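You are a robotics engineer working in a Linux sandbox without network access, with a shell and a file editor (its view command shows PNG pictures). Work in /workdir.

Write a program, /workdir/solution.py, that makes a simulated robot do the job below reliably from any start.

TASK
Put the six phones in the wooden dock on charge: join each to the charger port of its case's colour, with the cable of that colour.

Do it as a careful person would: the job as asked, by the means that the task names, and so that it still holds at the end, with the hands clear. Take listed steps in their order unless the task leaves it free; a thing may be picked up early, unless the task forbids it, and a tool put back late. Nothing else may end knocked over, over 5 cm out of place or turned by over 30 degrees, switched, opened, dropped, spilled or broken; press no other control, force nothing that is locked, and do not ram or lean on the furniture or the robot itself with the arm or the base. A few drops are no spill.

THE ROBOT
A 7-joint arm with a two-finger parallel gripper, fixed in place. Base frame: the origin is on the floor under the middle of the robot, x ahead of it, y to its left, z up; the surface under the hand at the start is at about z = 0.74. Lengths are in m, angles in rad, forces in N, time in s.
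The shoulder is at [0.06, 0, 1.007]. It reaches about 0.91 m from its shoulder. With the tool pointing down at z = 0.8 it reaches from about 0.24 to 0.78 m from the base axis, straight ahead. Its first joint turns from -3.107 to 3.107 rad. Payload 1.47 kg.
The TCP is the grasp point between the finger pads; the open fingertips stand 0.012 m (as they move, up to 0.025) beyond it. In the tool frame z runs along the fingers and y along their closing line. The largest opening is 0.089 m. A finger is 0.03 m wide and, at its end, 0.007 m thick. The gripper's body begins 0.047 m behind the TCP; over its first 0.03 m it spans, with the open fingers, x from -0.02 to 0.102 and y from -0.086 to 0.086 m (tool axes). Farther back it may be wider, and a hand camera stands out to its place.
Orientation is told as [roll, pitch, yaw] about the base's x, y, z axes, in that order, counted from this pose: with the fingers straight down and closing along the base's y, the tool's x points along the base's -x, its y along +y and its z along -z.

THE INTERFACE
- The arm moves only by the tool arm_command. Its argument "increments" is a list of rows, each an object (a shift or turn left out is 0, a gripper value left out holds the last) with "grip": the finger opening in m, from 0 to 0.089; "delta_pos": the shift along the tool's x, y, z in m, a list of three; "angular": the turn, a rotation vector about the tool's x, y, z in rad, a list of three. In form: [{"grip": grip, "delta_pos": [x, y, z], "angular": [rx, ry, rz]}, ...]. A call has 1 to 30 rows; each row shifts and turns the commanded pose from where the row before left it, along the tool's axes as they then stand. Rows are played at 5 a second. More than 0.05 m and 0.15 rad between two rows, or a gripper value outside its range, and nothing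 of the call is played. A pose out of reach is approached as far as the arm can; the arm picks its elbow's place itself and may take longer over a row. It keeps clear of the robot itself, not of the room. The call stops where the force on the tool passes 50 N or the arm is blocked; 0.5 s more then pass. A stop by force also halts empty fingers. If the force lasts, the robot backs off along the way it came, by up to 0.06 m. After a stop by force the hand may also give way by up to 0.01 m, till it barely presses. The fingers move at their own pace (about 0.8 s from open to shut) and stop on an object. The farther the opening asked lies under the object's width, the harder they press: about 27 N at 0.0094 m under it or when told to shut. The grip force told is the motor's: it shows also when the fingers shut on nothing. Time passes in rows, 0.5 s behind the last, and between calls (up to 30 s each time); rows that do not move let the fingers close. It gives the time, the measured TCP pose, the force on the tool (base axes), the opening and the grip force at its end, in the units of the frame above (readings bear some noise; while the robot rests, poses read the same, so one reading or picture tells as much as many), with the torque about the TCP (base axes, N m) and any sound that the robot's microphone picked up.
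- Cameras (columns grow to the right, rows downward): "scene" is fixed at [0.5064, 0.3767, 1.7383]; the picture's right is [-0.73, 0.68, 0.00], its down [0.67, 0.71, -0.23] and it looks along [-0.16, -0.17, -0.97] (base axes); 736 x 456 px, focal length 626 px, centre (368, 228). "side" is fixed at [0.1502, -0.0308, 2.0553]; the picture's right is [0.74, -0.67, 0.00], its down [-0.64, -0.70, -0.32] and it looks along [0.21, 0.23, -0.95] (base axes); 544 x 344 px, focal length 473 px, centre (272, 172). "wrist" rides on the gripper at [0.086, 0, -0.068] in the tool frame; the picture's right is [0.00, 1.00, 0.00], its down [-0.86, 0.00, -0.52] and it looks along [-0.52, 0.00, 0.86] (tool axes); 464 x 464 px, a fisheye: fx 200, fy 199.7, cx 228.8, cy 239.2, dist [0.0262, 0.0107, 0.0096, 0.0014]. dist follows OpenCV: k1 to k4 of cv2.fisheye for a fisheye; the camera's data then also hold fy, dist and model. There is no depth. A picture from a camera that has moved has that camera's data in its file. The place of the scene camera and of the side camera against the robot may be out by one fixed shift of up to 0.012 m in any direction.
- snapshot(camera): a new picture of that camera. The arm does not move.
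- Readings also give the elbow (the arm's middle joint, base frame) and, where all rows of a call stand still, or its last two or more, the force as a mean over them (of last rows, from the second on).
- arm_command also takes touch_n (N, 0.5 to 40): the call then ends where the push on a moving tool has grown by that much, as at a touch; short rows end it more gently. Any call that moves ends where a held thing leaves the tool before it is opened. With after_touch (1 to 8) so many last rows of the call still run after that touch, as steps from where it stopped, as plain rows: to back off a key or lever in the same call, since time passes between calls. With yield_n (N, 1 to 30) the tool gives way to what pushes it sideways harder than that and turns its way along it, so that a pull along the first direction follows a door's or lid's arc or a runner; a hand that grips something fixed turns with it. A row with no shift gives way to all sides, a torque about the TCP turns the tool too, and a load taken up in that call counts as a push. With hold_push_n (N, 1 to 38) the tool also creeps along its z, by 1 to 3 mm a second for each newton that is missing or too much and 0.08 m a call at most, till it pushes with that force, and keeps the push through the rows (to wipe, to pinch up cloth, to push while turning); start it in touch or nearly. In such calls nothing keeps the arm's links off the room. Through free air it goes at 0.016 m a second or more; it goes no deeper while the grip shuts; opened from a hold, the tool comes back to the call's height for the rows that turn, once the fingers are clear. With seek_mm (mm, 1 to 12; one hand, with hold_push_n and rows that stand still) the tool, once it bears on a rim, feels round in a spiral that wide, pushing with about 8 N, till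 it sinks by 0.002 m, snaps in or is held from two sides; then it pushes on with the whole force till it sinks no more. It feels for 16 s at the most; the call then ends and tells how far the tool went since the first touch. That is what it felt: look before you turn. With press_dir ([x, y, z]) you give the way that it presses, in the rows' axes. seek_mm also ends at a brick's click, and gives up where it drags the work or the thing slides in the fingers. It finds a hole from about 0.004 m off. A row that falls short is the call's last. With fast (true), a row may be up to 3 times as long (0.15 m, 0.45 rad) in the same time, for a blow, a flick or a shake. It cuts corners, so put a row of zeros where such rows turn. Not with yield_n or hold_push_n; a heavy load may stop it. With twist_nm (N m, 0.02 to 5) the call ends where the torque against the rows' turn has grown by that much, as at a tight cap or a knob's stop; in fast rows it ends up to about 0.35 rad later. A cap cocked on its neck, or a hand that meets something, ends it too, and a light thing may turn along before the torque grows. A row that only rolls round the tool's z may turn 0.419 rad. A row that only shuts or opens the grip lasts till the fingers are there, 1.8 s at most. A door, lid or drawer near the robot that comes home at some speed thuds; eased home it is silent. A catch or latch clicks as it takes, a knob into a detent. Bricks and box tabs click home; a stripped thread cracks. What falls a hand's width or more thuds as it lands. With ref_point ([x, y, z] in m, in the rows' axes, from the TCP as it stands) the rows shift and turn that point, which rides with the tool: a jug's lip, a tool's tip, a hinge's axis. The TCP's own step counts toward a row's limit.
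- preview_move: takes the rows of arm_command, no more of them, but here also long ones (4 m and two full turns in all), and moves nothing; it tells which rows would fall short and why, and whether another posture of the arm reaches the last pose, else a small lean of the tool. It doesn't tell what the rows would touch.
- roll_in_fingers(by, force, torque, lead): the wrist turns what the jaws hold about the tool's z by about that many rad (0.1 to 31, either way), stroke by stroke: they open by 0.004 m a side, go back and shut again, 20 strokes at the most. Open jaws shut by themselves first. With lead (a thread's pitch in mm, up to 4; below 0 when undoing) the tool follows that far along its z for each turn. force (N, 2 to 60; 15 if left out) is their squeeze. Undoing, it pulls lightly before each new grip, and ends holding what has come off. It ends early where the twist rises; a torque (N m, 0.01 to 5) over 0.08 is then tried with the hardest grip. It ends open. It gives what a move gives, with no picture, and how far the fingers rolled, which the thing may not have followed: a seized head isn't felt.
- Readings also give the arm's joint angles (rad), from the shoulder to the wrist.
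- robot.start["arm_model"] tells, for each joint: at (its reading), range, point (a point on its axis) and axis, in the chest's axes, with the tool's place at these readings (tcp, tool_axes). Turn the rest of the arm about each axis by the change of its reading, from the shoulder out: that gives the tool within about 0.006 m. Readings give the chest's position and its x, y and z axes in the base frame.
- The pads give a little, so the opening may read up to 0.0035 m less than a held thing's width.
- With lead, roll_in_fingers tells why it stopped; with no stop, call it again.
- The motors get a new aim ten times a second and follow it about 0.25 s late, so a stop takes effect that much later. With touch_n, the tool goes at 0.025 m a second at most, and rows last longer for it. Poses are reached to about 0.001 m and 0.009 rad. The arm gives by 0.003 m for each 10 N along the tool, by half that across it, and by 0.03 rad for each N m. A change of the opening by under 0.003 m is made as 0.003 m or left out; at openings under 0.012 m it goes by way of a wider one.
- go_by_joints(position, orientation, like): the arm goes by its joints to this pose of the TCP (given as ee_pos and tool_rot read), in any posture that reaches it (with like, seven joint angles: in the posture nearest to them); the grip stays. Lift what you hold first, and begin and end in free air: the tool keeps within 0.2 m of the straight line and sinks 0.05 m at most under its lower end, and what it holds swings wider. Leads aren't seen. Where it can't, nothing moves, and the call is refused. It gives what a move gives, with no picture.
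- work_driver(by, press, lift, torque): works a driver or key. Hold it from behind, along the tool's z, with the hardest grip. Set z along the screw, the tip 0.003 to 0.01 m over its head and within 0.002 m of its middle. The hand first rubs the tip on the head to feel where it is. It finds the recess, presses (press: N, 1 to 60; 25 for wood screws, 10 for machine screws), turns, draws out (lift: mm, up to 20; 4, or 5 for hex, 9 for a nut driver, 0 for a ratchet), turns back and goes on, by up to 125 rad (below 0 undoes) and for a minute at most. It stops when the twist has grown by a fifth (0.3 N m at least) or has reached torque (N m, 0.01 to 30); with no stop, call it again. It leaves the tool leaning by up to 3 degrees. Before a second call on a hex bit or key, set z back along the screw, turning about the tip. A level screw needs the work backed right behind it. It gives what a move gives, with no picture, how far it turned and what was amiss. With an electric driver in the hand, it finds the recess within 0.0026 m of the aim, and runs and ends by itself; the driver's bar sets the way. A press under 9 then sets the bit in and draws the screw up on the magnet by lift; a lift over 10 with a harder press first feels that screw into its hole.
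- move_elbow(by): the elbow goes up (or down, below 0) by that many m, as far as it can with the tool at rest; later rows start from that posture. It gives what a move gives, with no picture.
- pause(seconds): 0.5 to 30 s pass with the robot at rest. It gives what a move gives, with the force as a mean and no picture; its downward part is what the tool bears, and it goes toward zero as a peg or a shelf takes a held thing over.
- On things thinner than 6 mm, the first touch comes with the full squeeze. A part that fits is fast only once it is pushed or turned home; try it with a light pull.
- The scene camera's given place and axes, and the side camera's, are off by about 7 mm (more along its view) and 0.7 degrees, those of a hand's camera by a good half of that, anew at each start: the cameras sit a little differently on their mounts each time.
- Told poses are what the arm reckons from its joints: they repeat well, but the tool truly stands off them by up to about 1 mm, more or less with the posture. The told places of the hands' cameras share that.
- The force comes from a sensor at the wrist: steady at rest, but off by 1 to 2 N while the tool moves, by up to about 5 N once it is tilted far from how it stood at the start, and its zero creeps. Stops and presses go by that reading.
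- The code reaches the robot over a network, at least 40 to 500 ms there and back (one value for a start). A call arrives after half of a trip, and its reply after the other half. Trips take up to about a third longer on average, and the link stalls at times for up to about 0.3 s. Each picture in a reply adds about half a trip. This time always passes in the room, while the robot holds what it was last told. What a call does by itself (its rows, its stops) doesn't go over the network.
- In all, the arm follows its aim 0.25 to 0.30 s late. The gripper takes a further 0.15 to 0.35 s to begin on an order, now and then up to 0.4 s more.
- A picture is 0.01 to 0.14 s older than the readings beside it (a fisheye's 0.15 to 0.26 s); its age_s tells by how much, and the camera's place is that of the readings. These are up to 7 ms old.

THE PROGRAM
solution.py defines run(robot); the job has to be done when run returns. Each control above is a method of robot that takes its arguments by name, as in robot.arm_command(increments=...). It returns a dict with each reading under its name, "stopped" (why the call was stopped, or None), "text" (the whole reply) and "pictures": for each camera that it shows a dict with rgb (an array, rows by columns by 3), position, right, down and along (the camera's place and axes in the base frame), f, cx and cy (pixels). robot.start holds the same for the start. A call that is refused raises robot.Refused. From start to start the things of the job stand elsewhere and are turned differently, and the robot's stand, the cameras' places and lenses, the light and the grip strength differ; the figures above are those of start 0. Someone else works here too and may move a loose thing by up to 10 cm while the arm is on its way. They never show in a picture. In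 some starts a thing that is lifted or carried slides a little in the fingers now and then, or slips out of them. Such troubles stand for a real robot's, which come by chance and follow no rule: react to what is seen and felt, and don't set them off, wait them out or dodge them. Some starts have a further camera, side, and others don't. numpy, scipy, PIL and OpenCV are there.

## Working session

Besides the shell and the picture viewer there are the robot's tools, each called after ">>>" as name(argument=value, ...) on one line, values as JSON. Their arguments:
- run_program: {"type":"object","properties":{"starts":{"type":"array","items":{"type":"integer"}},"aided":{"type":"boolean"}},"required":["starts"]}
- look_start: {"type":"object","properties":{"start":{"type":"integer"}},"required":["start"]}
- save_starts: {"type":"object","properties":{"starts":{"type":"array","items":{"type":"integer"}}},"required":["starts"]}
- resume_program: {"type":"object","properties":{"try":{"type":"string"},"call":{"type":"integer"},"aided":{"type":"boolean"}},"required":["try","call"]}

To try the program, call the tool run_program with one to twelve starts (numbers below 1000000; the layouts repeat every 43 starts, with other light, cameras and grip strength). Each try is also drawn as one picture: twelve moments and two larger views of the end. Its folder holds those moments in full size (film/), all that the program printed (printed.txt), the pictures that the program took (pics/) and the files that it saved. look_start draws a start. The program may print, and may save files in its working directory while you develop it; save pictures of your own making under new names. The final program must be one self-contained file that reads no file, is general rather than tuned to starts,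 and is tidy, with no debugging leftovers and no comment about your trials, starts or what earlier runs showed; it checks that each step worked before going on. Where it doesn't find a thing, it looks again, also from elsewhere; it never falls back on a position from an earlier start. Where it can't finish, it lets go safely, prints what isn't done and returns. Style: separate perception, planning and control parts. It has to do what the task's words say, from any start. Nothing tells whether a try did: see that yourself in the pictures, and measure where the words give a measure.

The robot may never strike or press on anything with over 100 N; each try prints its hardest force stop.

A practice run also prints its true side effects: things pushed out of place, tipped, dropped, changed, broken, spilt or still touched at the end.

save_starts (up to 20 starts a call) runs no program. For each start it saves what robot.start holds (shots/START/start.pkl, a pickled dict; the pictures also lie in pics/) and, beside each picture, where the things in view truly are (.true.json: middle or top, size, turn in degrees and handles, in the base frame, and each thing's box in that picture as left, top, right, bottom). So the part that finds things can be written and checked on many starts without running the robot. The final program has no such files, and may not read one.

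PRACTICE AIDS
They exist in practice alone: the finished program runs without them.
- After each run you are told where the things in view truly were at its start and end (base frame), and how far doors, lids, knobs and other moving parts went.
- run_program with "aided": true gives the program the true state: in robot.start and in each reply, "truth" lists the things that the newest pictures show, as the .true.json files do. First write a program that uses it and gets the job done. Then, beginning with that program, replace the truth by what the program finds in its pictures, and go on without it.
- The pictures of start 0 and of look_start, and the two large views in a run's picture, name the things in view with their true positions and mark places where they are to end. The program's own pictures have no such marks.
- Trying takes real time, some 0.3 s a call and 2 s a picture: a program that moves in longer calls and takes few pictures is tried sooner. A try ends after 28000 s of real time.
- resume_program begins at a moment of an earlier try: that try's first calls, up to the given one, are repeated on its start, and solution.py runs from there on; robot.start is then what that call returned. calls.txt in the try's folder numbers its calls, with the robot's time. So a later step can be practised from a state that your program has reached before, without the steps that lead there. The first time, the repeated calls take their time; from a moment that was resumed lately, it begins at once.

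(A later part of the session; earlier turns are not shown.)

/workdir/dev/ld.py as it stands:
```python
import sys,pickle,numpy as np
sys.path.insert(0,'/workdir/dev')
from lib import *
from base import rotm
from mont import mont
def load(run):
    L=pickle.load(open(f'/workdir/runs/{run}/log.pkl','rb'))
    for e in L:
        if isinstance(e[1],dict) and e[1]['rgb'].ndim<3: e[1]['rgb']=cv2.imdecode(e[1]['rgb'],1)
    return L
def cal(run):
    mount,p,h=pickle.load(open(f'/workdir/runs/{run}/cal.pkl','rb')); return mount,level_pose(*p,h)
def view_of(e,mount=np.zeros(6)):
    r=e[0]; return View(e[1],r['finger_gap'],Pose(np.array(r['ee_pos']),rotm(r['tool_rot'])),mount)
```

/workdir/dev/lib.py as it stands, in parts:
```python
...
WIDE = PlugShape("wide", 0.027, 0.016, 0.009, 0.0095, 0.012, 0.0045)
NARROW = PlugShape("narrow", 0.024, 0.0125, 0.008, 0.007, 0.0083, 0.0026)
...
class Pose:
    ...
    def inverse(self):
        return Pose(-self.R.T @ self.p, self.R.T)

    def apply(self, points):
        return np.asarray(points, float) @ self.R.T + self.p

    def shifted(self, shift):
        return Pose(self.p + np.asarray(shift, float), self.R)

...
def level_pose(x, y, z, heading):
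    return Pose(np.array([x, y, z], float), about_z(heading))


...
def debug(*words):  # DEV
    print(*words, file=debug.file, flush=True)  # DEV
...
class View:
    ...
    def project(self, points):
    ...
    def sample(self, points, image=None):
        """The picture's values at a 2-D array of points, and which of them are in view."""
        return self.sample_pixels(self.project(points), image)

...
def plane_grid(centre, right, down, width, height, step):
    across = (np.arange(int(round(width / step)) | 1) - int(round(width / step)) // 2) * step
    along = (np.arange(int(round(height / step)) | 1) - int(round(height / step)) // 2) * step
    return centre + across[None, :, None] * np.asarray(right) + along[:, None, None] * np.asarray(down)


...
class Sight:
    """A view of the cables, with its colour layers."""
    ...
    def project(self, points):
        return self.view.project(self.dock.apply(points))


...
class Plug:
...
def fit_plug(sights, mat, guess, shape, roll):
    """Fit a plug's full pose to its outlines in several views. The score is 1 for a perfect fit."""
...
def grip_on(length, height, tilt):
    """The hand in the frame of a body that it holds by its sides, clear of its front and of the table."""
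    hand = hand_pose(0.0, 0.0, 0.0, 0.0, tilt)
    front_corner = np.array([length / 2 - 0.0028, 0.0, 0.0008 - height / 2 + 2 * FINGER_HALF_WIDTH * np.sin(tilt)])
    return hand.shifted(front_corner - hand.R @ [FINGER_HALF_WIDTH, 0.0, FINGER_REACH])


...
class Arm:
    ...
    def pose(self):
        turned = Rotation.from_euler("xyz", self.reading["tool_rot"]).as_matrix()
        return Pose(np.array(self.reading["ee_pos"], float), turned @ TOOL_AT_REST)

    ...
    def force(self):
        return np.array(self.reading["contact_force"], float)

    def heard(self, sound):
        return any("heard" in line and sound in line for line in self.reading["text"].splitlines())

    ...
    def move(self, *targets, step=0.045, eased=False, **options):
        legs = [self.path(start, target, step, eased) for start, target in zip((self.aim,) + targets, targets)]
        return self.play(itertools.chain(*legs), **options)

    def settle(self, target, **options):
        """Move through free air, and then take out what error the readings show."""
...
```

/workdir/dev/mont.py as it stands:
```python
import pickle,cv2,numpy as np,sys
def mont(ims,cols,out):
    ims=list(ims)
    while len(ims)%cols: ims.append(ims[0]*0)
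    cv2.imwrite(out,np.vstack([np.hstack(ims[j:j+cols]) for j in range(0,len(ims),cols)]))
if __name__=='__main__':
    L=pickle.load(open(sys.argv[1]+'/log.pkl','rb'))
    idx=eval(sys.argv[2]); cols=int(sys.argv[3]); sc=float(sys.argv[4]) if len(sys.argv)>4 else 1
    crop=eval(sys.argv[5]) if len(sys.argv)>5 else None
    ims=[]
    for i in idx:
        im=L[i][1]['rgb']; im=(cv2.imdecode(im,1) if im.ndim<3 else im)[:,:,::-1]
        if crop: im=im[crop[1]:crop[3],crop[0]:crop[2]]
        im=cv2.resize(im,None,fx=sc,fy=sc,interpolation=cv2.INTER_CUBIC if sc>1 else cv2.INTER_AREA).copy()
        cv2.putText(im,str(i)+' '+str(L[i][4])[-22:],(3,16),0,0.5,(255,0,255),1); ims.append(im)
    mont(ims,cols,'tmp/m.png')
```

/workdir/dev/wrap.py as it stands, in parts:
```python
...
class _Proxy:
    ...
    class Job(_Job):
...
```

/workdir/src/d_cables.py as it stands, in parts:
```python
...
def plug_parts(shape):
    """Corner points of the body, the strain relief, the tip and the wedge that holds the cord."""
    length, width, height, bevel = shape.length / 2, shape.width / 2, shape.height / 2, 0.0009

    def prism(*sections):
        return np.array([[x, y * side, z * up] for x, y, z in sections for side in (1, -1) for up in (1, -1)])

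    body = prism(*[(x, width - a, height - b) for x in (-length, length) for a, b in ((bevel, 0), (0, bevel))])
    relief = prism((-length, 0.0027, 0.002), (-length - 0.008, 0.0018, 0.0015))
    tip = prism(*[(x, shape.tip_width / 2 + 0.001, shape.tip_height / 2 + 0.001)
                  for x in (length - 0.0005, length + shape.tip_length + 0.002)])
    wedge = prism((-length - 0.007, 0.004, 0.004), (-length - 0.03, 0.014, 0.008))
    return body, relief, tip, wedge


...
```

```bash
cd /workdir && awk '/STEP wide red \[-0.082/,/STEP park green \[-0.119/' runs/013_start7/log.txt | grep -v fits | cut -c1-330 | sed -n 10,26p; grep -c "left the tool" runs/013_start7/log.txt; python3 - <<'E'
import json,glob
print(open('runs/013_start7/pics/000_wrist.json').read())
E
cat dev/base.py | head -60
```

```text
#316 pic83 join_charger/take
#317 join_charger/take n1 t490.6 p[-85.2, -189.7, 37.2] F[-0.1, -0.8, -0.2] g0.0256 
#318 join_charger/take n8 t492.8 p[-85.5, -189.8, 25.5] F[0.0, -0.6, 0.1] g0.0256 
#319 join_charger/take/set_grip n1 t494.0 p[-85.5, -189.8, 25.5] F[0.0, -0.6, -0.1] g0.016 
#320 pic84 join_charger/take
#321 join_charger/carry n3 t495.4 p[-85.5, -189.2, 50.9] F[0.0, -0.7, -0.3] g0.016 
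#322 join_charger/carry n12 t497.5 p[-52.7, -182.8, 249.6] F[0.0, -0.6, -0.1] g0.0 ['heard: thud', 'stopped in row 9: the held thing left the tool; the commanded pose is now the measured one']
#323 join_charger/let_go/set_grip n1 t498.9 p[-52.9, -183.1, 249.7] F[0.0, -0.6, -0.3] g0.024 
#324 join_charger/let_go/rise n3 t500.2 p[-52.9, -182.7, 269.2] F[0.0, -0.7, -0.3] g0.024 
#325 survey n9 t502.6 p[-180.2, 0.0, 149.8] F[0.0, -0.5, -0.1] g0.0888 
#326 pic85 survey
#327 survey n7 t504.8 p[-180.5, -175.2, 149.9] F[-0.1, -0.5, -0.1] g0.0888 
#328 pic86 survey
#329 survey n7 t506.9 p[-179.5, -350.2, 149.9] F[0.0, -0.5, -0.1] g0.0888 
#330 pic87 survey
#331 survey n7 t509.1 p[-180.4, -525.5, 150.0] F[-0.1, -0.5, -0.1] g0.0888 
#332 pic88 survey
1
{"position": [0.2846, 0.1357, 1.1655], "right": [-0.0012, 1.0, -0.002], "down": [0.855, 0.0021, 0.5185], "along": [0.5185, -0.0011, -0.855], "f": 200.0, "cx": 228.8, "cy": 239.2, "fy": 199.7, "dist": [0.0262, 0.0107, 0.0096, 0.0014], "model": "fisheye", "age_s": 0.195}
import numpy as np, pickle, time, cv2
from scipy.spatial.transform import Rotation as Rot
R0=np.diag([-1.,1,-1])
def rotm(rpy): return Rot.from_euler('xyz',rpy).as_matrix()@R0
def rpy_of(R): return Rot.from_matrix(R@R0).as_euler('xyz')
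def rv(v): return Rot.from_rotvec(v).as_matrix()
def down(yaw,tilt=0.0):
    """tool x (camera side) heads along yaw; tilt>0 swings the fingers toward the camera side"""
    return rv([0,0,yaw+np.pi])@R0@rv([0,tilt,0])
class Kin:
    def __init__(s,start):
        m=start['arm_model']; s.at=np.array(m['at']); s.range=np.array(m['range']); s.point=np.array(m['point']); s.axis=np.array(m['axis'])
        s.axis/=np.linalg.norm(s.axis,axis=1)[:,None]
        s.tcp=np.array(m['tcp']); s.R=Rot.from_matrix(np.array(m['tool_axes']).T).as_matrix(); s.o=np.array(start['chest position'])
    def fk(s,q):
        R=np.eye(3); t=np.zeros(3); ax=[];pt=[]
        for i in range(7):
            ax.append(R@s.axis[i]); pt.append(R@s.point[i]+t)
            Ri=rv(s.axis[i]*(q[i]-s.at[i])); t=t+R@(s.point[i]-Ri@s.point[i]); R=R@Ri
        p=R@s.tcp+t; ax=np.array(ax)
        J=np.vstack([np.cross(ax,p-np.array(pt)).T,ax.T])
        return p+s.o,R@s.R,J
    def ik(s,p,R,q0=None):
        az=np.arctan2(p[1],p[0]-0.06); yaw=np.arctan2(R[1,0],R[0,0])
        ref=np.array([az,0.2,0,1.9,0,1.0,np.clip((az-yaw+np.pi)%(2*np.pi)-np.pi,-2.9,2.9)]) if q0 is None else np.array(q0)
        q=ref.copy()
        for i in range(200):
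            pp,RR,J=s.fk(q); e=np.r_[p-pp,Rot.from_matrix(R@RR.T).as_rotvec()]
            Ji=J.T@np.linalg.inv(J@J.T+1e-4*np.eye(6))
            dq=Ji@e+(np.eye(7)-Ji@J)@((ref-q)*np.array([0,0,.2,0,.2,0,0]))*(i<150)
            q=np.clip(q+dq*min(1,0.3/max(1e-9,abs(dq).max())),s.range[:,0]+.03,s.range[:,1]-.03)
        return q,np.linalg.norm(e)
class A:
    def __init__(s,robot):
        s.r=robot; s.last=robot.start; s.aim=s.pose(); s.log=[]; s.f=open('log.txt','w'); s.kin=Kin(robot.start) if 'arm_model' in robot.start else None
    def say(s,*a): print(*a,file=s.f,flush=True)
    def pose(s): return np.array(s.last['ee_pos']),rotm(s.last['tool_rot'])
    def brief(s):
        l=s.last
        extra=[x for x in l['text'].split('\n') if x.split(':')[0] not in ('t','ee_pos','tool_rot','contact_force','ft_torque','finger_gap','gripper_force','joint angles','elbow','chest position','chest axes',"joints allow a turn about the tool's z of")]
        return f"t{l['t']} p{l['ee_pos']} r{l['tool_rot']} F{l['contact_force']} g{l['finger_gap']} gf{l['gripper_force']} {[x[:60] for x in extra if 'mean' not in x] or ''}"
    def cmd(s,rows,tag='',**kw):
        s.last=s.r.arm_command(increments=rows,**kw); s.say(tag,s.brief())
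        p,R=s.aim
        for r in rows: p=p+R@np.array(r.get('delta_pos',[0,0,0.])); R=R@rv(r.get('angular',[0,0,0.]))
        s.aim=(p,R)
        if s.last['stopped'] or 'hold_push_n' in kw or 'yield_n' in kw: s.aim=s.pose()
        return s.last
    def rows(s,p,R,grip=None,step=0.04,ang=0.13):
        p0,Ra=s.aim; p=np.array(p,float)
        w=Rot.from_matrix(Ra.T@R).as_rotvec()
        n=int(max(1,np.ceil(np.linalg.norm(p-p0)/step),np.ceil(np.linalg.norm(w)/ang)))
        rows=[];Rc=Ra
        for i in range(n):
            row={'delta_pos':(Rc.T@(p-p0)/n).tolist(),'angular':(w/n).tolist()}
            if grip is not None: row['grip']=grip
            rows.append(row); Rc=Rc@rv(w/n)
        return rows
    def move(s,p,R=None,grip=None,step=0.04,rest=0,**kw):
        if R is None: R=s.aim[1]
```

```bash
cd /workdir/dev && cat > t2.py <<'E'
from ld import *
import lib
np.set_printoptions(linewidth=200,precision=1,suppress=True)
run='013_start7'; L=load(run); mount,dock=cal(run)
import re
log=open(f'../runs/{run}/log.txt').read().split('\n')
items=[];last=None
for l in log:
    m=re.match(r'#\d+ pic(\d+) .*inspect',l)
    if m: last=int(m[1])
    m=re.match(r'plug (\w+) (\w+) \[(.*)\] h (\S+)',l)
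    if m: items.append((last,m[1],m[2],np.array(m[3].split(),float)/1000,np.radians(float(m[4]))))
ims=[]
for i,c,s,p,h in items[:16]:
    row=[]
    for k in (i-1,i):
        S=Sight(view_of(L[k],mount),dock); u,v=S.project(p).round().astype(int)
        a=L[k][1]['rgb'][v-28:v+28,u-24:u+24,::-1]; a=np.clip(a*1.5,0,255).astype('uint8'); b=(S.layers[c][v-28:v+28,u-24:u+24,None]*np.ones(3)*255).astype('uint8')
        row+=[cv2.resize(x,None,fx=3.3,fy=3.3,interpolation=cv2.INTER_CUBIC) for x in (a,b)]
    ims.append(np.hstack(row))
mont(ims[:12],2,'../tmp/m.png')
E
python3 t2.py
```

```text
(no output)
```

View /workdir/tmp/m.png

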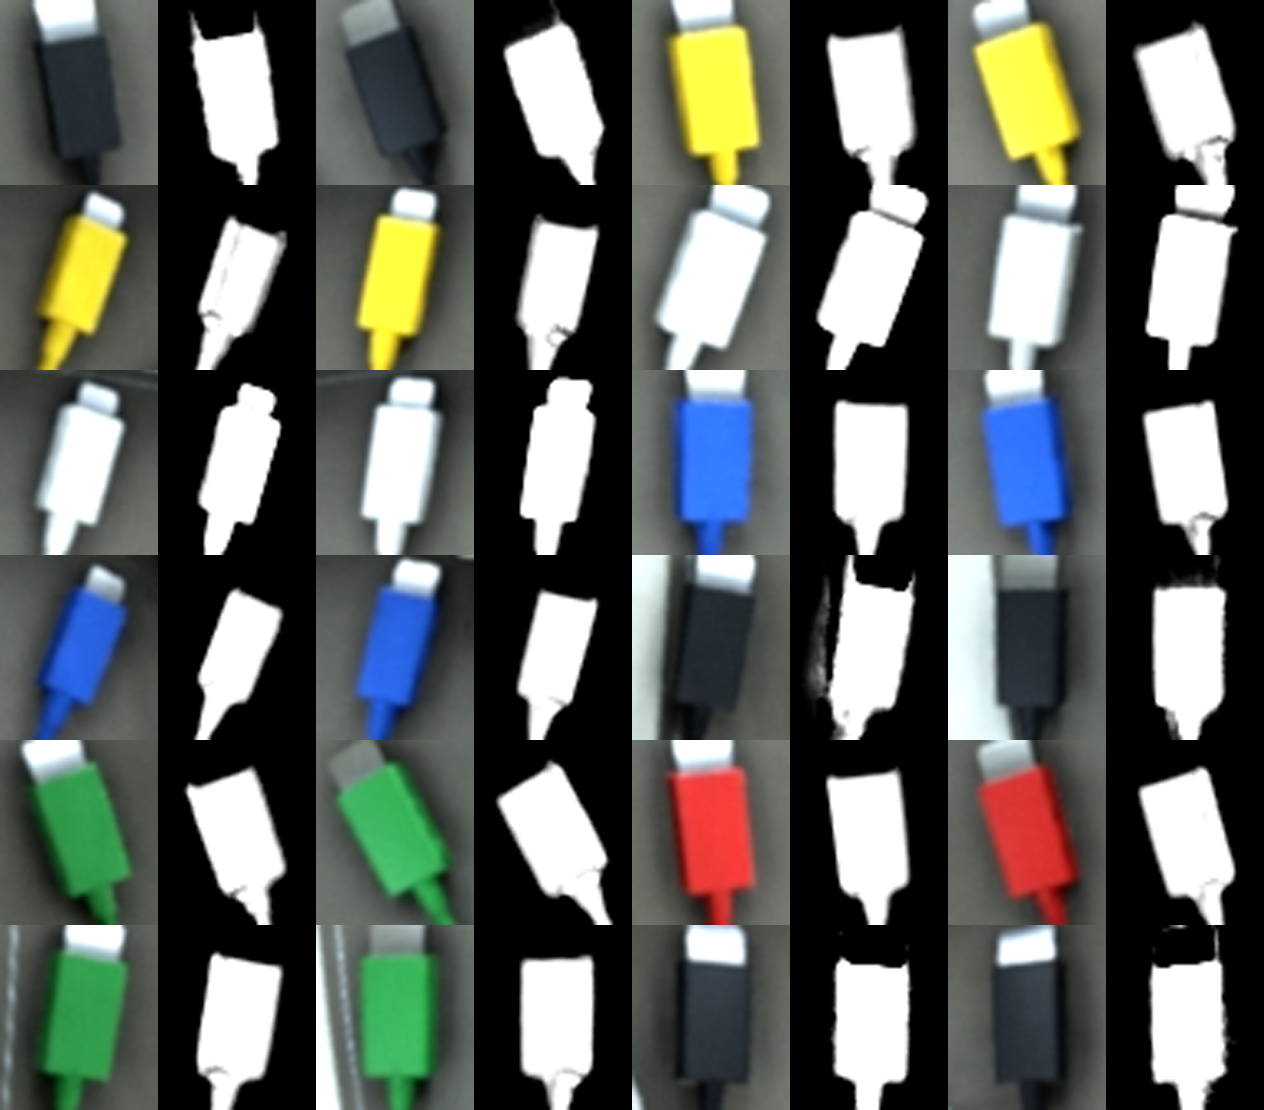

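```bash
cd /workdir/dev && cat > t3.py <<'E'
exec(open('t2.py').read().split('ims=[]')[0])
SH={'wide':WIDE,'narrow':NARROW}
data=[]
for i,c,s,p,h in items:
    S=[Sight(view_of(L[k],mount),dock) for k in (i-1,i)]
    t=[t for t in L[i][2] if t['name']==f'{c} {s} plug']
    data.append((S,Plug(c,SH[s],level_pose(*p,h)),t[0] if t else None))
orig=lib.plug_parts
def parts_with(b1,b2,dw):
    def f(shape):
        body,r,t,w=orig(shape); l,wd,hh=shape.length/2,shape.width/2+dw,shape.height/2
        body=np.array([[x,y*sd,z*up] for x in (-l,l) for y,z in ((wd-b1,hh),(wd,hh-b2)) for sd in (1,-1) for up in (1,-1)])
        return body,r,t,w
    return f
for b in [(0.0009,0.0009,0),(0.0015,0.0015,0),(0.002,0.002,0),(0.0025,0.0025,0),(0.002,0.002,0.0003),(0.003,0.003,0.0003)]:
    lib.plug_parts=parts_with(*b); out=[]
    for S,g,t in data[:14]+data[-2:]:
        f=[fit_plug(S,None,g,g.shape,r) for r in (0,0.7,1.57)]
        best=max(f,key=lambda p:p.score)
        out.append([f[0].score,best.score,f[2].score,best.pose.p[2]*1000-(dock.inverse().apply(t['centre'])[2]*1000 if t and t['tilt']<85 else g.shape.height*500),np.degrees(best.roll),np.degrees(best.pitch)-((t['tilt']-90) if t else 0)])
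    out=np.array(out); print(b,(out[:,:3].mean(0)*1000)); print(out[:,3:].T)
print([g.colour[:3]+g.shape.name[0] for S,g,t in data[:14]+data[-2:]])
E
time python3 t3.py
```

```text
(0.0009, 0.0009, 0) [970.8 971.1 875.9]
[[  0.8   0.1   0.1   2.1   1.4   0.    0.4   2.    0.2   0.6   1.    1.   -0.1   0.6   1.    0.5]
 [-18.7  -6.5  -6.6  21.4  22.9  23.4  16.   23.6 -10.9  25.9 -21.1 -21.6  23.8 -23.1 -22.2 -21.5]
 [  0.4   0.    1.1   1.7   0.5   0.4   1.5   3.   -0.   -0.    2.7   4.9   3.9   3.6   4.3   4.1]]
(0.0015, 0.0015, 0) [976.4 976.5 857.9]
[[  0.4   0.2   0.2   1.7   1.    0.    0.5   2.1   0.2   0.6   0.9   1.1  -0.5   0.7   1.    0.6]
 [-13.   -4.4  -3.8  14.8   7.7  21.7  15.3  22.9  -6.6  21.4 -18.4  23.4  15.7  21.8  22.7  23.4]
 [  0.3   0.    1.6   2.    1.    0.4   1.6   3.1  -0.    0.    2.4   4.5   3.3   3.4   4.    3.3]]
(0.002, 0.002, 0) [978.3 978.4 842.3]
[[ 0.5  0.3  0.2  1.7  1.1 -0.2  0.2  2.1  0.2  0.3  0.6  0.7 -0.5  0.3  0.6  0.6]
 [-9.9  2.4 -2.9 10.4  3.2 16.8  9.9 21.5  1.9 13.2 15.2 16.1 10.9 16.  16.8 23.1]
 [ 0.7  0.2  1.8  2.7  1.6  0.3  1.6  3.2  0.2  0.   2.6  4.   3.   2.7  3.2  3.3]]
(0.0025, 0.0025, 0) [979.1 979.2 826.3]
[[ 0.5  0.3  0.2  1.7  1.2 -0.3  0.2  1.8  0.4  0.3  0.6  0.6 -0.6  0.2  0.6  0.2]
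 [ 1.1  2.7 -2.6  2.7 -3.2 -0.  -0.  15.6  4.   4.9  8.8  9.5  2.4  9.6 11.6 17. ]
 [ 1.9  0.5  1.7  3.7  1.8  0.8  2.4  3.6  0.4  0.   3.2  3.4  2.1  2.1  2.8  2.5]]
(0.002, 0.002, 0.0003) [972.6 972.8 851.1]
[[  0.4   0.3   0.2   1.7   1.1   0.1   0.4   2.    0.9   0.4   1.    0.9  -0.5   0.6   1.    0.5]
 [-12.8  -9.7   4.4  15.2  12.4 -20.   15.3  21.9  20.9  19.1  21.9  20.8  16.4  21.9  22.8  23.5]
 [  0.3   0.    1.7   2.1   0.8   0.3   1.7   3.    0.   -0.    2.7   4.3   3.5   3.7   4.3   3.4]]
(0.003, 0.003, 0.0003) [976.5 976.5 819.2]
[[ 0.6  0.4  0.3  1.7  1.2 -0.2  0.2  1.8  0.5  0.3  0.7  0.6 -0.6  0.2  0.6  0.2]
 [ 8.6  3.3 -1.1  0.  -3.7 -8.1 -0.  15.5  7.2  7.1 10.4  9.3  2.7  8.8 11.  16.9]
 [ 1.1  0.6  2.3  3.9  1.7  0.4  2.6  3.6  0.3  0.   3.2  3.4  2.2  2.   2.8  2.7]]
['blaw', 'yelw', 'yeln', 'whiw', 'whin', 'bluw', 'blun', 'blaw', 'grew', 'redw', 'grew', 'blaw', 'blaw', 'blaw', 'blaw', 'blaw']
real	0m41.405s
user	1m19.495s
sys	0m0.496s
```

```bash
cd /workdir && sed -i 's/shape.height \/ 2, 0.0009/shape.height \/ 2, 0.0026/' src/d_cables.py && python3 - <<'E'
import pickle
m,p,h=pickle.load(open('runs/013_start7/cal.pkl','rb'))
open('dev/x1.py','w').write(f'''
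def experiment(robot):
    job=Job(robot); job.mount=np.array({m.tolist()}); job.dock=level_pose(*{p.tolist()},{h}); arm=job.arm; d=job.dock
    def tru(name):
        t=[t for t in robot.r.snapshot(camera='wrist')['truth'] if t['name']==name]
        for t in t: debug('TRUTH',name,(arm.pose.inverse().apply(t['centre'])*1000).round(1),(d.inverse().apply(t['centre'])*1000).round(1),t['tilt'],t['yaw'])
    debug(robot.start['elbow'],robot.start['joint angles'],robot.start['gripper_force'])
    X=d.R[:,0]; p0=arm.pose
    arm.move(p0.shifted(X*0.004),rest=2)
    for k in range(20):
        arm.move(arm.aim.shifted(X*0.001),rest=2)
        if arm.heard('snap') or arm.force@X<-34: break
    tru('black wide plug')
    for k in range(22):
        arm.move(arm.aim.shifted(-X*0.001),rest=2)
    tru('black wide plug')
    arm.settle(p0.shifted(-X*0.005)); arm.settle(p0.shifted([0,-0.02,0]))
    arm.move(arm.aim.shifted(X*0.004),rest=2)
    for k in range(16):
        arm.move(arm.aim.shifted(X*0.001),rest=2)
        if k%3==2: tru('black wide plug')
        if arm.force@X<-34: break
    arm.settle(p0.shifted(-X*0.005)); tru('black wide plug')
    r=robot.move_elbow(by=0.3); debug(r['elbow'],r['joint angles'])
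''')
E
bash dev/build.sh dev/wrap.py dev/x1.py; cat dev/build.sh
```

```text
#!/bin/bash
# usage: build.sh [extra dev files]
cd /workdir; cat src/[a-z]_*.py > dev/lib.py; cat dev/lib.py "$@" > solution.py
```

>>> resume_program(try="013_start7", call=257, aided=true)

```text
start 7: the program ran to its end; ended at 464 s after 67 calls; force stops 0; side effects: bay black lead a is still touched; picture: runs/014_start7/film.png
truly, at the start (base frame, m): green usb cable middle [0.377, 0.125, 0.742]; green wide plug middle [0.441, 0.178, 0.744], turned -66.0 degrees; green narrow plug middle [0.46, 0.138, 0.744], turned -66.0 degrees; black usb cable middle [0.332, 0.03, 0.742]; black wide plug middle [0.405, 0.071, 0.744], turned -76.0 degrees; black narrow plug middle [0.416, 0.028, 0.744], turned -76.0 degrees; red usb cable middle [0.374, -0.056, 0.742]; red wide plug middle [0.449, -0.019, 0.744], turned -79.0 degrees; red narrow plug middle [0.458, -0.062, 0.744], turned -79.0 degrees; white usb cable middle [0.39, -0.122, 0.742]; white wide plug middle [0.474, -0.123, 0.744], turned -105.0 degrees; white narrow plug middle [0.462, -0.165, 0.744], turned -105.0 degrees; yellow usb cable middle [0.324, -0.221, 0.742]; yellow wide plug middle [0.399, -0.182, 0.744], turned -78.0 degrees; yellow narrow plug middle [0.408, -0.225, 0.744], turned -78.0 degrees; blue usb cable middle [0.396, -0.356, 0.742]
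truly, at the end (base frame, m): green usb cable middle [0.377, 0.125, 0.742]; green wide plug middle [0.441, 0.178, 0.744], turned -66.0 degrees; green narrow plug middle [0.46, 0.138, 0.744], turned -66.0 degrees; black usb cable middle [0.423, -0.303, 0.751]; black wide plug middle [0.497, -0.28, 0.763], turned -90.0 degrees; black narrow plug middle [0.437, -0.234, 0.747], turned 0.0 degrees; red usb cable middle [0.374, -0.056, 0.742]; red wide plug middle [0.449, -0.019, 0.744], turned -79.0 degrees; red narrow plug middle [0.458, -0.062, 0.744], turned -79.0 degrees; white usb cable middle [0.46, -0.23, 0.762]; white wide plug middle [0.517, -0.19, 0.762], turned -90.0 degrees; white narrow plug middle [0.547, -0.235, 0.796], turned -90.0 degrees; yellow usb cable middle [0.456, 0.043, 0.768]; yellow wide plug middle [0.516, 0.08, 0.762], turned -90.0 degrees; yellow narrow plug middle [0.547, 0.035, 0.797], turned -90.0 degrees; blue usb cable middle [0.456, -0.138, 0.768]
```

```bash
cd /workdir; sed 's/experiment//; s/ n3 t[0-9.]*//' runs/014_start7/log.txt | cut -c1-150
```

```text
[0.1491, -0.174, 1.231] [1.861, -0.579, -2.388, 2.016, -0.571, 0.766, -0.18] 28.0
#1  p[-28.3, -450.0, 43.3] F[-0.1, -0.5, -0.2] g0.016 
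#2  p[-27.4, -450.1, 43.4] F[-0.2, -0.5, 0.0] g0.016 
#3  p[-26.3, -450.2, 43.1] F[0.0, -0.5, -0.1] g0.016 
#4  p[-25.6, -450.6, 43.6] F[-1.5, -0.9, 1.0] g0.016 
#5  p[-25.1, -450.6, 43.6] F[-2.6, -0.6, 0.6] g0.016 
#6  p[-24.2, -450.5, 43.5] F[-4.1, -0.2, 1.3] g0.016 
#7  p[-23.9, -450.4, 43.5] F[-4.8, -0.2, 1.7] g0.016 
#8  p[-23.8, -450.4, 43.6] F[-6.6, -0.0, 2.8] g0.016 
#9  p[-23.7, -450.4, 43.6] F[-7.3, 0.2, 3.0] g0.016 
#10  p[-23.4, -450.3, 43.6] F[-8.7, 0.4, 3.9] g0.016 
#11  p[-22.2, -449.9, 43.6] F[-9.2, 0.7, 4.1] g0.016 
#12  p[-21.7, -449.9, 43.7] F[-10.8, 0.8, 4.9] g0.016 
#13  p[-21.2, -450.1, 43.7] F[-13.0, 1.4, 5.8] g0.016 
#14  p[-21.0, -450.1, 43.7] F[-13.6, 1.5, 6.2] g0.016 
#15  p[-20.5, -450.2, 43.5] F[-15.4, 2.1, 6.9] g0.016 
#16  p[-16.7, -450.1, 43.3] F[-8.9, 0.6, 3.6] g0.016 ['heard: snap']
TRUTH black wide plug [ 4.9 -0.3 20.3] [ -11.9 -449.8   23. ] 87 -90.0
#17  p[-16.7, -450.1, 43.3] F[-7.6, 0.3, 3.1] g0.016 
#18  p[-16.8, -450.1, 43.3] F[-5.2, -0.3, 2.0] g0.016 
#19  p[-16.8, -450.1, 43.2] F[-3.1, -0.9, 1.0] g0.016 
#20  p[-16.9, -450.1, 43.2] F[-0.5, -1.1, -0.2] g0.016 
#21  p[-16.9, -450.1, 43.1] F[2.3, -1.5, -1.1] g0.016 
#22  p[-17.0, -450.0, 43.1] F[4.3, -2.2, -2.0] g0.016 
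#23  p[-17.0, -450.0, 43.1] F[6.5, -2.6, -3.0] g0.016 
#24  p[-17.7, -449.7, 43.2] F[7.6, -2.8, -3.5] g0.016 
#25  p[-19.1, -449.5, 43.4] F[6.0, -1.3, -2.5] g0.016 
#26  p[-19.3, -449.5, 43.4] F[7.9, -1.4, -3.5] g0.016 
#27  p[-20.4, -449.4, 43.2] F[7.8, -1.2, -3.6] g0.016 
#28  p[-25.7, -450.7, 43.4] F[-1.4, -0.9, 0.5] g0.016 ['heard: pop']
#29  p[-26.0, -449.6, 43.5] F[-0.1, -0.8, -0.1] g0.016 
#30  p[-27.2, -449.7, 43.5] F[-0.1, -0.6, -0.1] g0.016 
#31  p[-28.0, -449.5, 43.6] F[0.0, -0.7, -0.2] g0.016 
#32  p[-29.1, -449.6, 43.4] F[-0.2, -0.7, -0.2] g0.016 
#33  p[-30.1, -449.7, 43.3] F[-0.1, -0.7, -0.3] g0.016 
#34  p[-31.1, -449.5, 43.4] F[0.0, -0.7, -0.2] g0.016 
#35  p[-32.2, -449.7, 43.4] F[-0.2, -0.7, -0.2] g0.016 
#36  p[-33.0, -449.8, 43.4] F[-0.1, -0.8, -0.2] g0.016 
#37  p[-34.1, -449.6, 43.4] F[-0.2, -0.9, -0.2] g0.016 
#38  p[-35.1, -449.6, 43.4] F[-0.1, -0.9, -0.2] g0.016 
TRUTH black wide plug [ 5.2  0.2 20.4] [ -29.9 -449.8   23. ] 88 -90.0
#39 /settle p[-37.1, -449.9, 43.3] F[-0.2, -0.8, -0.1] g0.016 
#40 /settle p[-32.2, -469.6, 43.2] F[-0.2, -0.7, -0.1] g0.016 
#41  p[-28.4, -470.0, 43.5] F[-0.2, -0.8, -0.2] g0.016 
#42  p[-27.4, -470.0, 43.3] F[-0.3, -0.8, -0.2] g0.016 
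#43  p[-26.5, -469.9, 43.2] F[-0.2, -0.8, -0.2] g0.016 
#44  p[-25.8, -469.9, 43.2] F[-2.7, -0.6, 0.3] g0.016 
TRUTH black wide plug [ 4.9 -0.1 21.2] [ -20.9 -469.8   22. ] 88 -90.0
#45  p[-25.7, -470.2, 42.8] F[-4.6, -0.2, 0.9] g0.016 
#46  p[-25.6, -470.3, 42.8] F[-6.3, 0.2, 0.6] g0.016 
#47  p[-25.6, -470.7, 42.6] F[-8.3, 0.7, 1.3] g0.016 
TRUTH black wide plug [ 4.8  0.1 20.6] [ -20.9 -470.8   22. ] 87 -90.0
#48  p[-25.5, -470.8, 42.4] F[-10.0, 0.1, 1.8] g0.016 
#49  p[-25.4, -470.9, 42.3] F[-11.9, 0.4, 2.7] g0.016 
#50  p[-25.5, -471.0, 42.1] F[-13.9, 0.9, 3.5] g0.016 
TRUTH black wide plug [ 4.9 -0.2 21. ] [ -20.9 -470.8   21. ] 87 -90.0
#51  p[-25.5, -471.2, 41.8] F[-13.6, 0.6, 2.8] g0.016 
#52  p[-25.4, -471.5, 41.6] F[-14.7, 0.7, 2.7] g0.016 
#53  p[-25.1, -471.5, 41.3] F[-16.4, 0.2, 3.3] g0.016 
TRUTH black wide plug [ 4.6  0.4 20.2] [ -20.9 -471.8   21. ] 87 -90.0
#54  p[-25.1, -471.6, 41.0] F[-18.4, 0.5, 4.2] g0.016 
#55  p[-25.1, -471.9, 40.6] F[-20.5, 0.8, 5.1] g0.016 
#56  p[-25.0, -472.0, 40.4] F[-21.6, 0.9, 4.3] g0.016 
TRUTH black wide plug [ 4.6 -0.1 20.3] [ -20.9 -471.8   20. ] 86 -90.0
#57  p[-25.0, -472.2, 40.1] F[-23.8, 1.4, 5.1] g0.016 
#58 /settle p[-37.1, -450.1, 43.4] F[-0.1, -0.7, -0.2] g0.016 
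TRUTH black wide plug [ 5.2 -0.2 20.4] [ -31.9 -449.8   23. ] 88 -90.0
#59  n0 t464.4 p[-37.2, -450.5, 43.4] F[-0.1, -0.6, -0.2] g0.016 ['out of reach, approached as far as the arm can: row 1']
[0.1759, -0.1291, 1.249] [2.189, -0.454, -2.754, 2.054, -0.26, 0.681, -0.398]
```

```bash
cd /workdir/dev && cat > t4.py <<'E'
from ld import *
run='013_start7'; L=load(run); mount,dock=cal(run)
pairs=[(25,26,WIDE),(30,31,NARROW),(39,40,WIDE),(44,45,NARROW),(53,54,WIDE),(58,59,NARROW),(67,68,WIDE),(100,101,WIDE),(127,128,WIDE),(132,133,NARROW),(141,142,WIDE),(146,147,NARROW)]
ims=[]
for a,b,s in pairs:
    g=grip_on(s.length,s.height,0); row=[]
    for k in (a,b):
        v=view_of(L[k],mount); P=v.hand@g.inverse()
        rgb,_=v.sample(P.apply(plane_grid(np.array([0.003,0,s.height/2]),[0,-1,0],[-1,0,0],0.024,0.07,0.00025)))
        im=(np.clip(rgb/255,0,1)**0.7*255).astype('uint8')[:,:,::-1].copy()
        for x in (s.length/2,-s.length/2): r=int(140-(x-0.003)/0.00025); im[r,:14]=(0,0,255)
        row.append(im)
    ims.append(np.hstack(row+[row[0][:,:6]*0]))
mont(ims,6,'../tmp/m.png')
E
python3 t4.py
```

```text
(no output)
```

View /workdir/tmp/m.png

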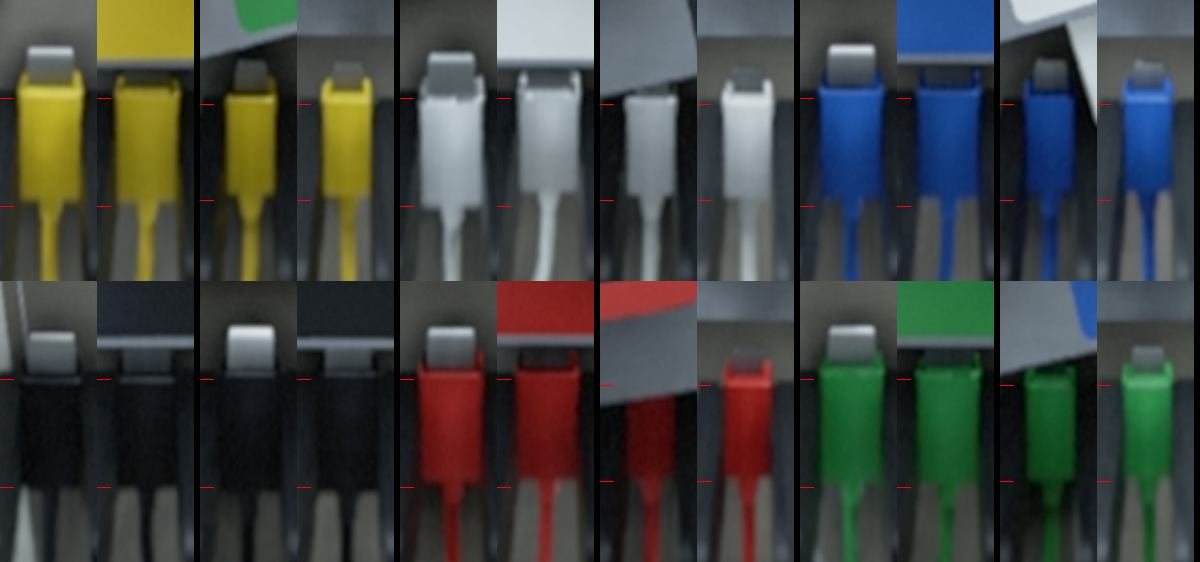

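```bash
cd /workdir && python3 dev/mont.py runs/013_start7 "[69,97,98]" 3 1.35 "(70,20,400,350)"; python3 - <<'E'
import cv2,glob
fs=sorted(glob.glob('runs/013_start7/film/*')); print(fs)
fs=sorted(glob.glob('runs/014_start7/film/*')); print(fs)
a=cv2.imread('tmp/m.png'); b=cv2.imread([f for f in fs if f.endswith('png')][5]); print(a.shape,b.shape)
E
```

```text
['runs/013_start7/film/00_0s.png', 'runs/013_start7/film/01_40s.png', 'runs/013_start7/film/02_93s.png', 'runs/013_start7/film/03_131s.png', 'runs/013_start7/film/04_192s.png', 'runs/013_start7/film/05_279s.png', 'runs/013_start7/film/06_434s.png', 'runs/013_start7/film/07_601s.png', 'runs/013_start7/film/08_745s.png', 'runs/013_start7/film/09_874s.png', 'runs/013_start7/film/10_1086s.png', 'runs/013_start7/film/11_1209s.png']
['runs/014_start7/film/00_0s.png', 'runs/014_start7/film/01_28s.png', 'runs/014_start7/film/02_55s.png', 'runs/014_start7/film/03_75s.png', 'runs/014_start7/film/04_98s.png', 'runs/014_start7/film/05_123s.png', 'runs/014_start7/film/06_161s.png', 'runs/014_start7/film/07_204s.png', 'runs/014_start7/film/08_265s.png', 'runs/014_start7/film/09_311s.png', 'runs/014_start7/film/10_384s.png', 'runs/014_start7/film/11_464s.png']
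(446, 1338, 3) (400, 640, 3)
```

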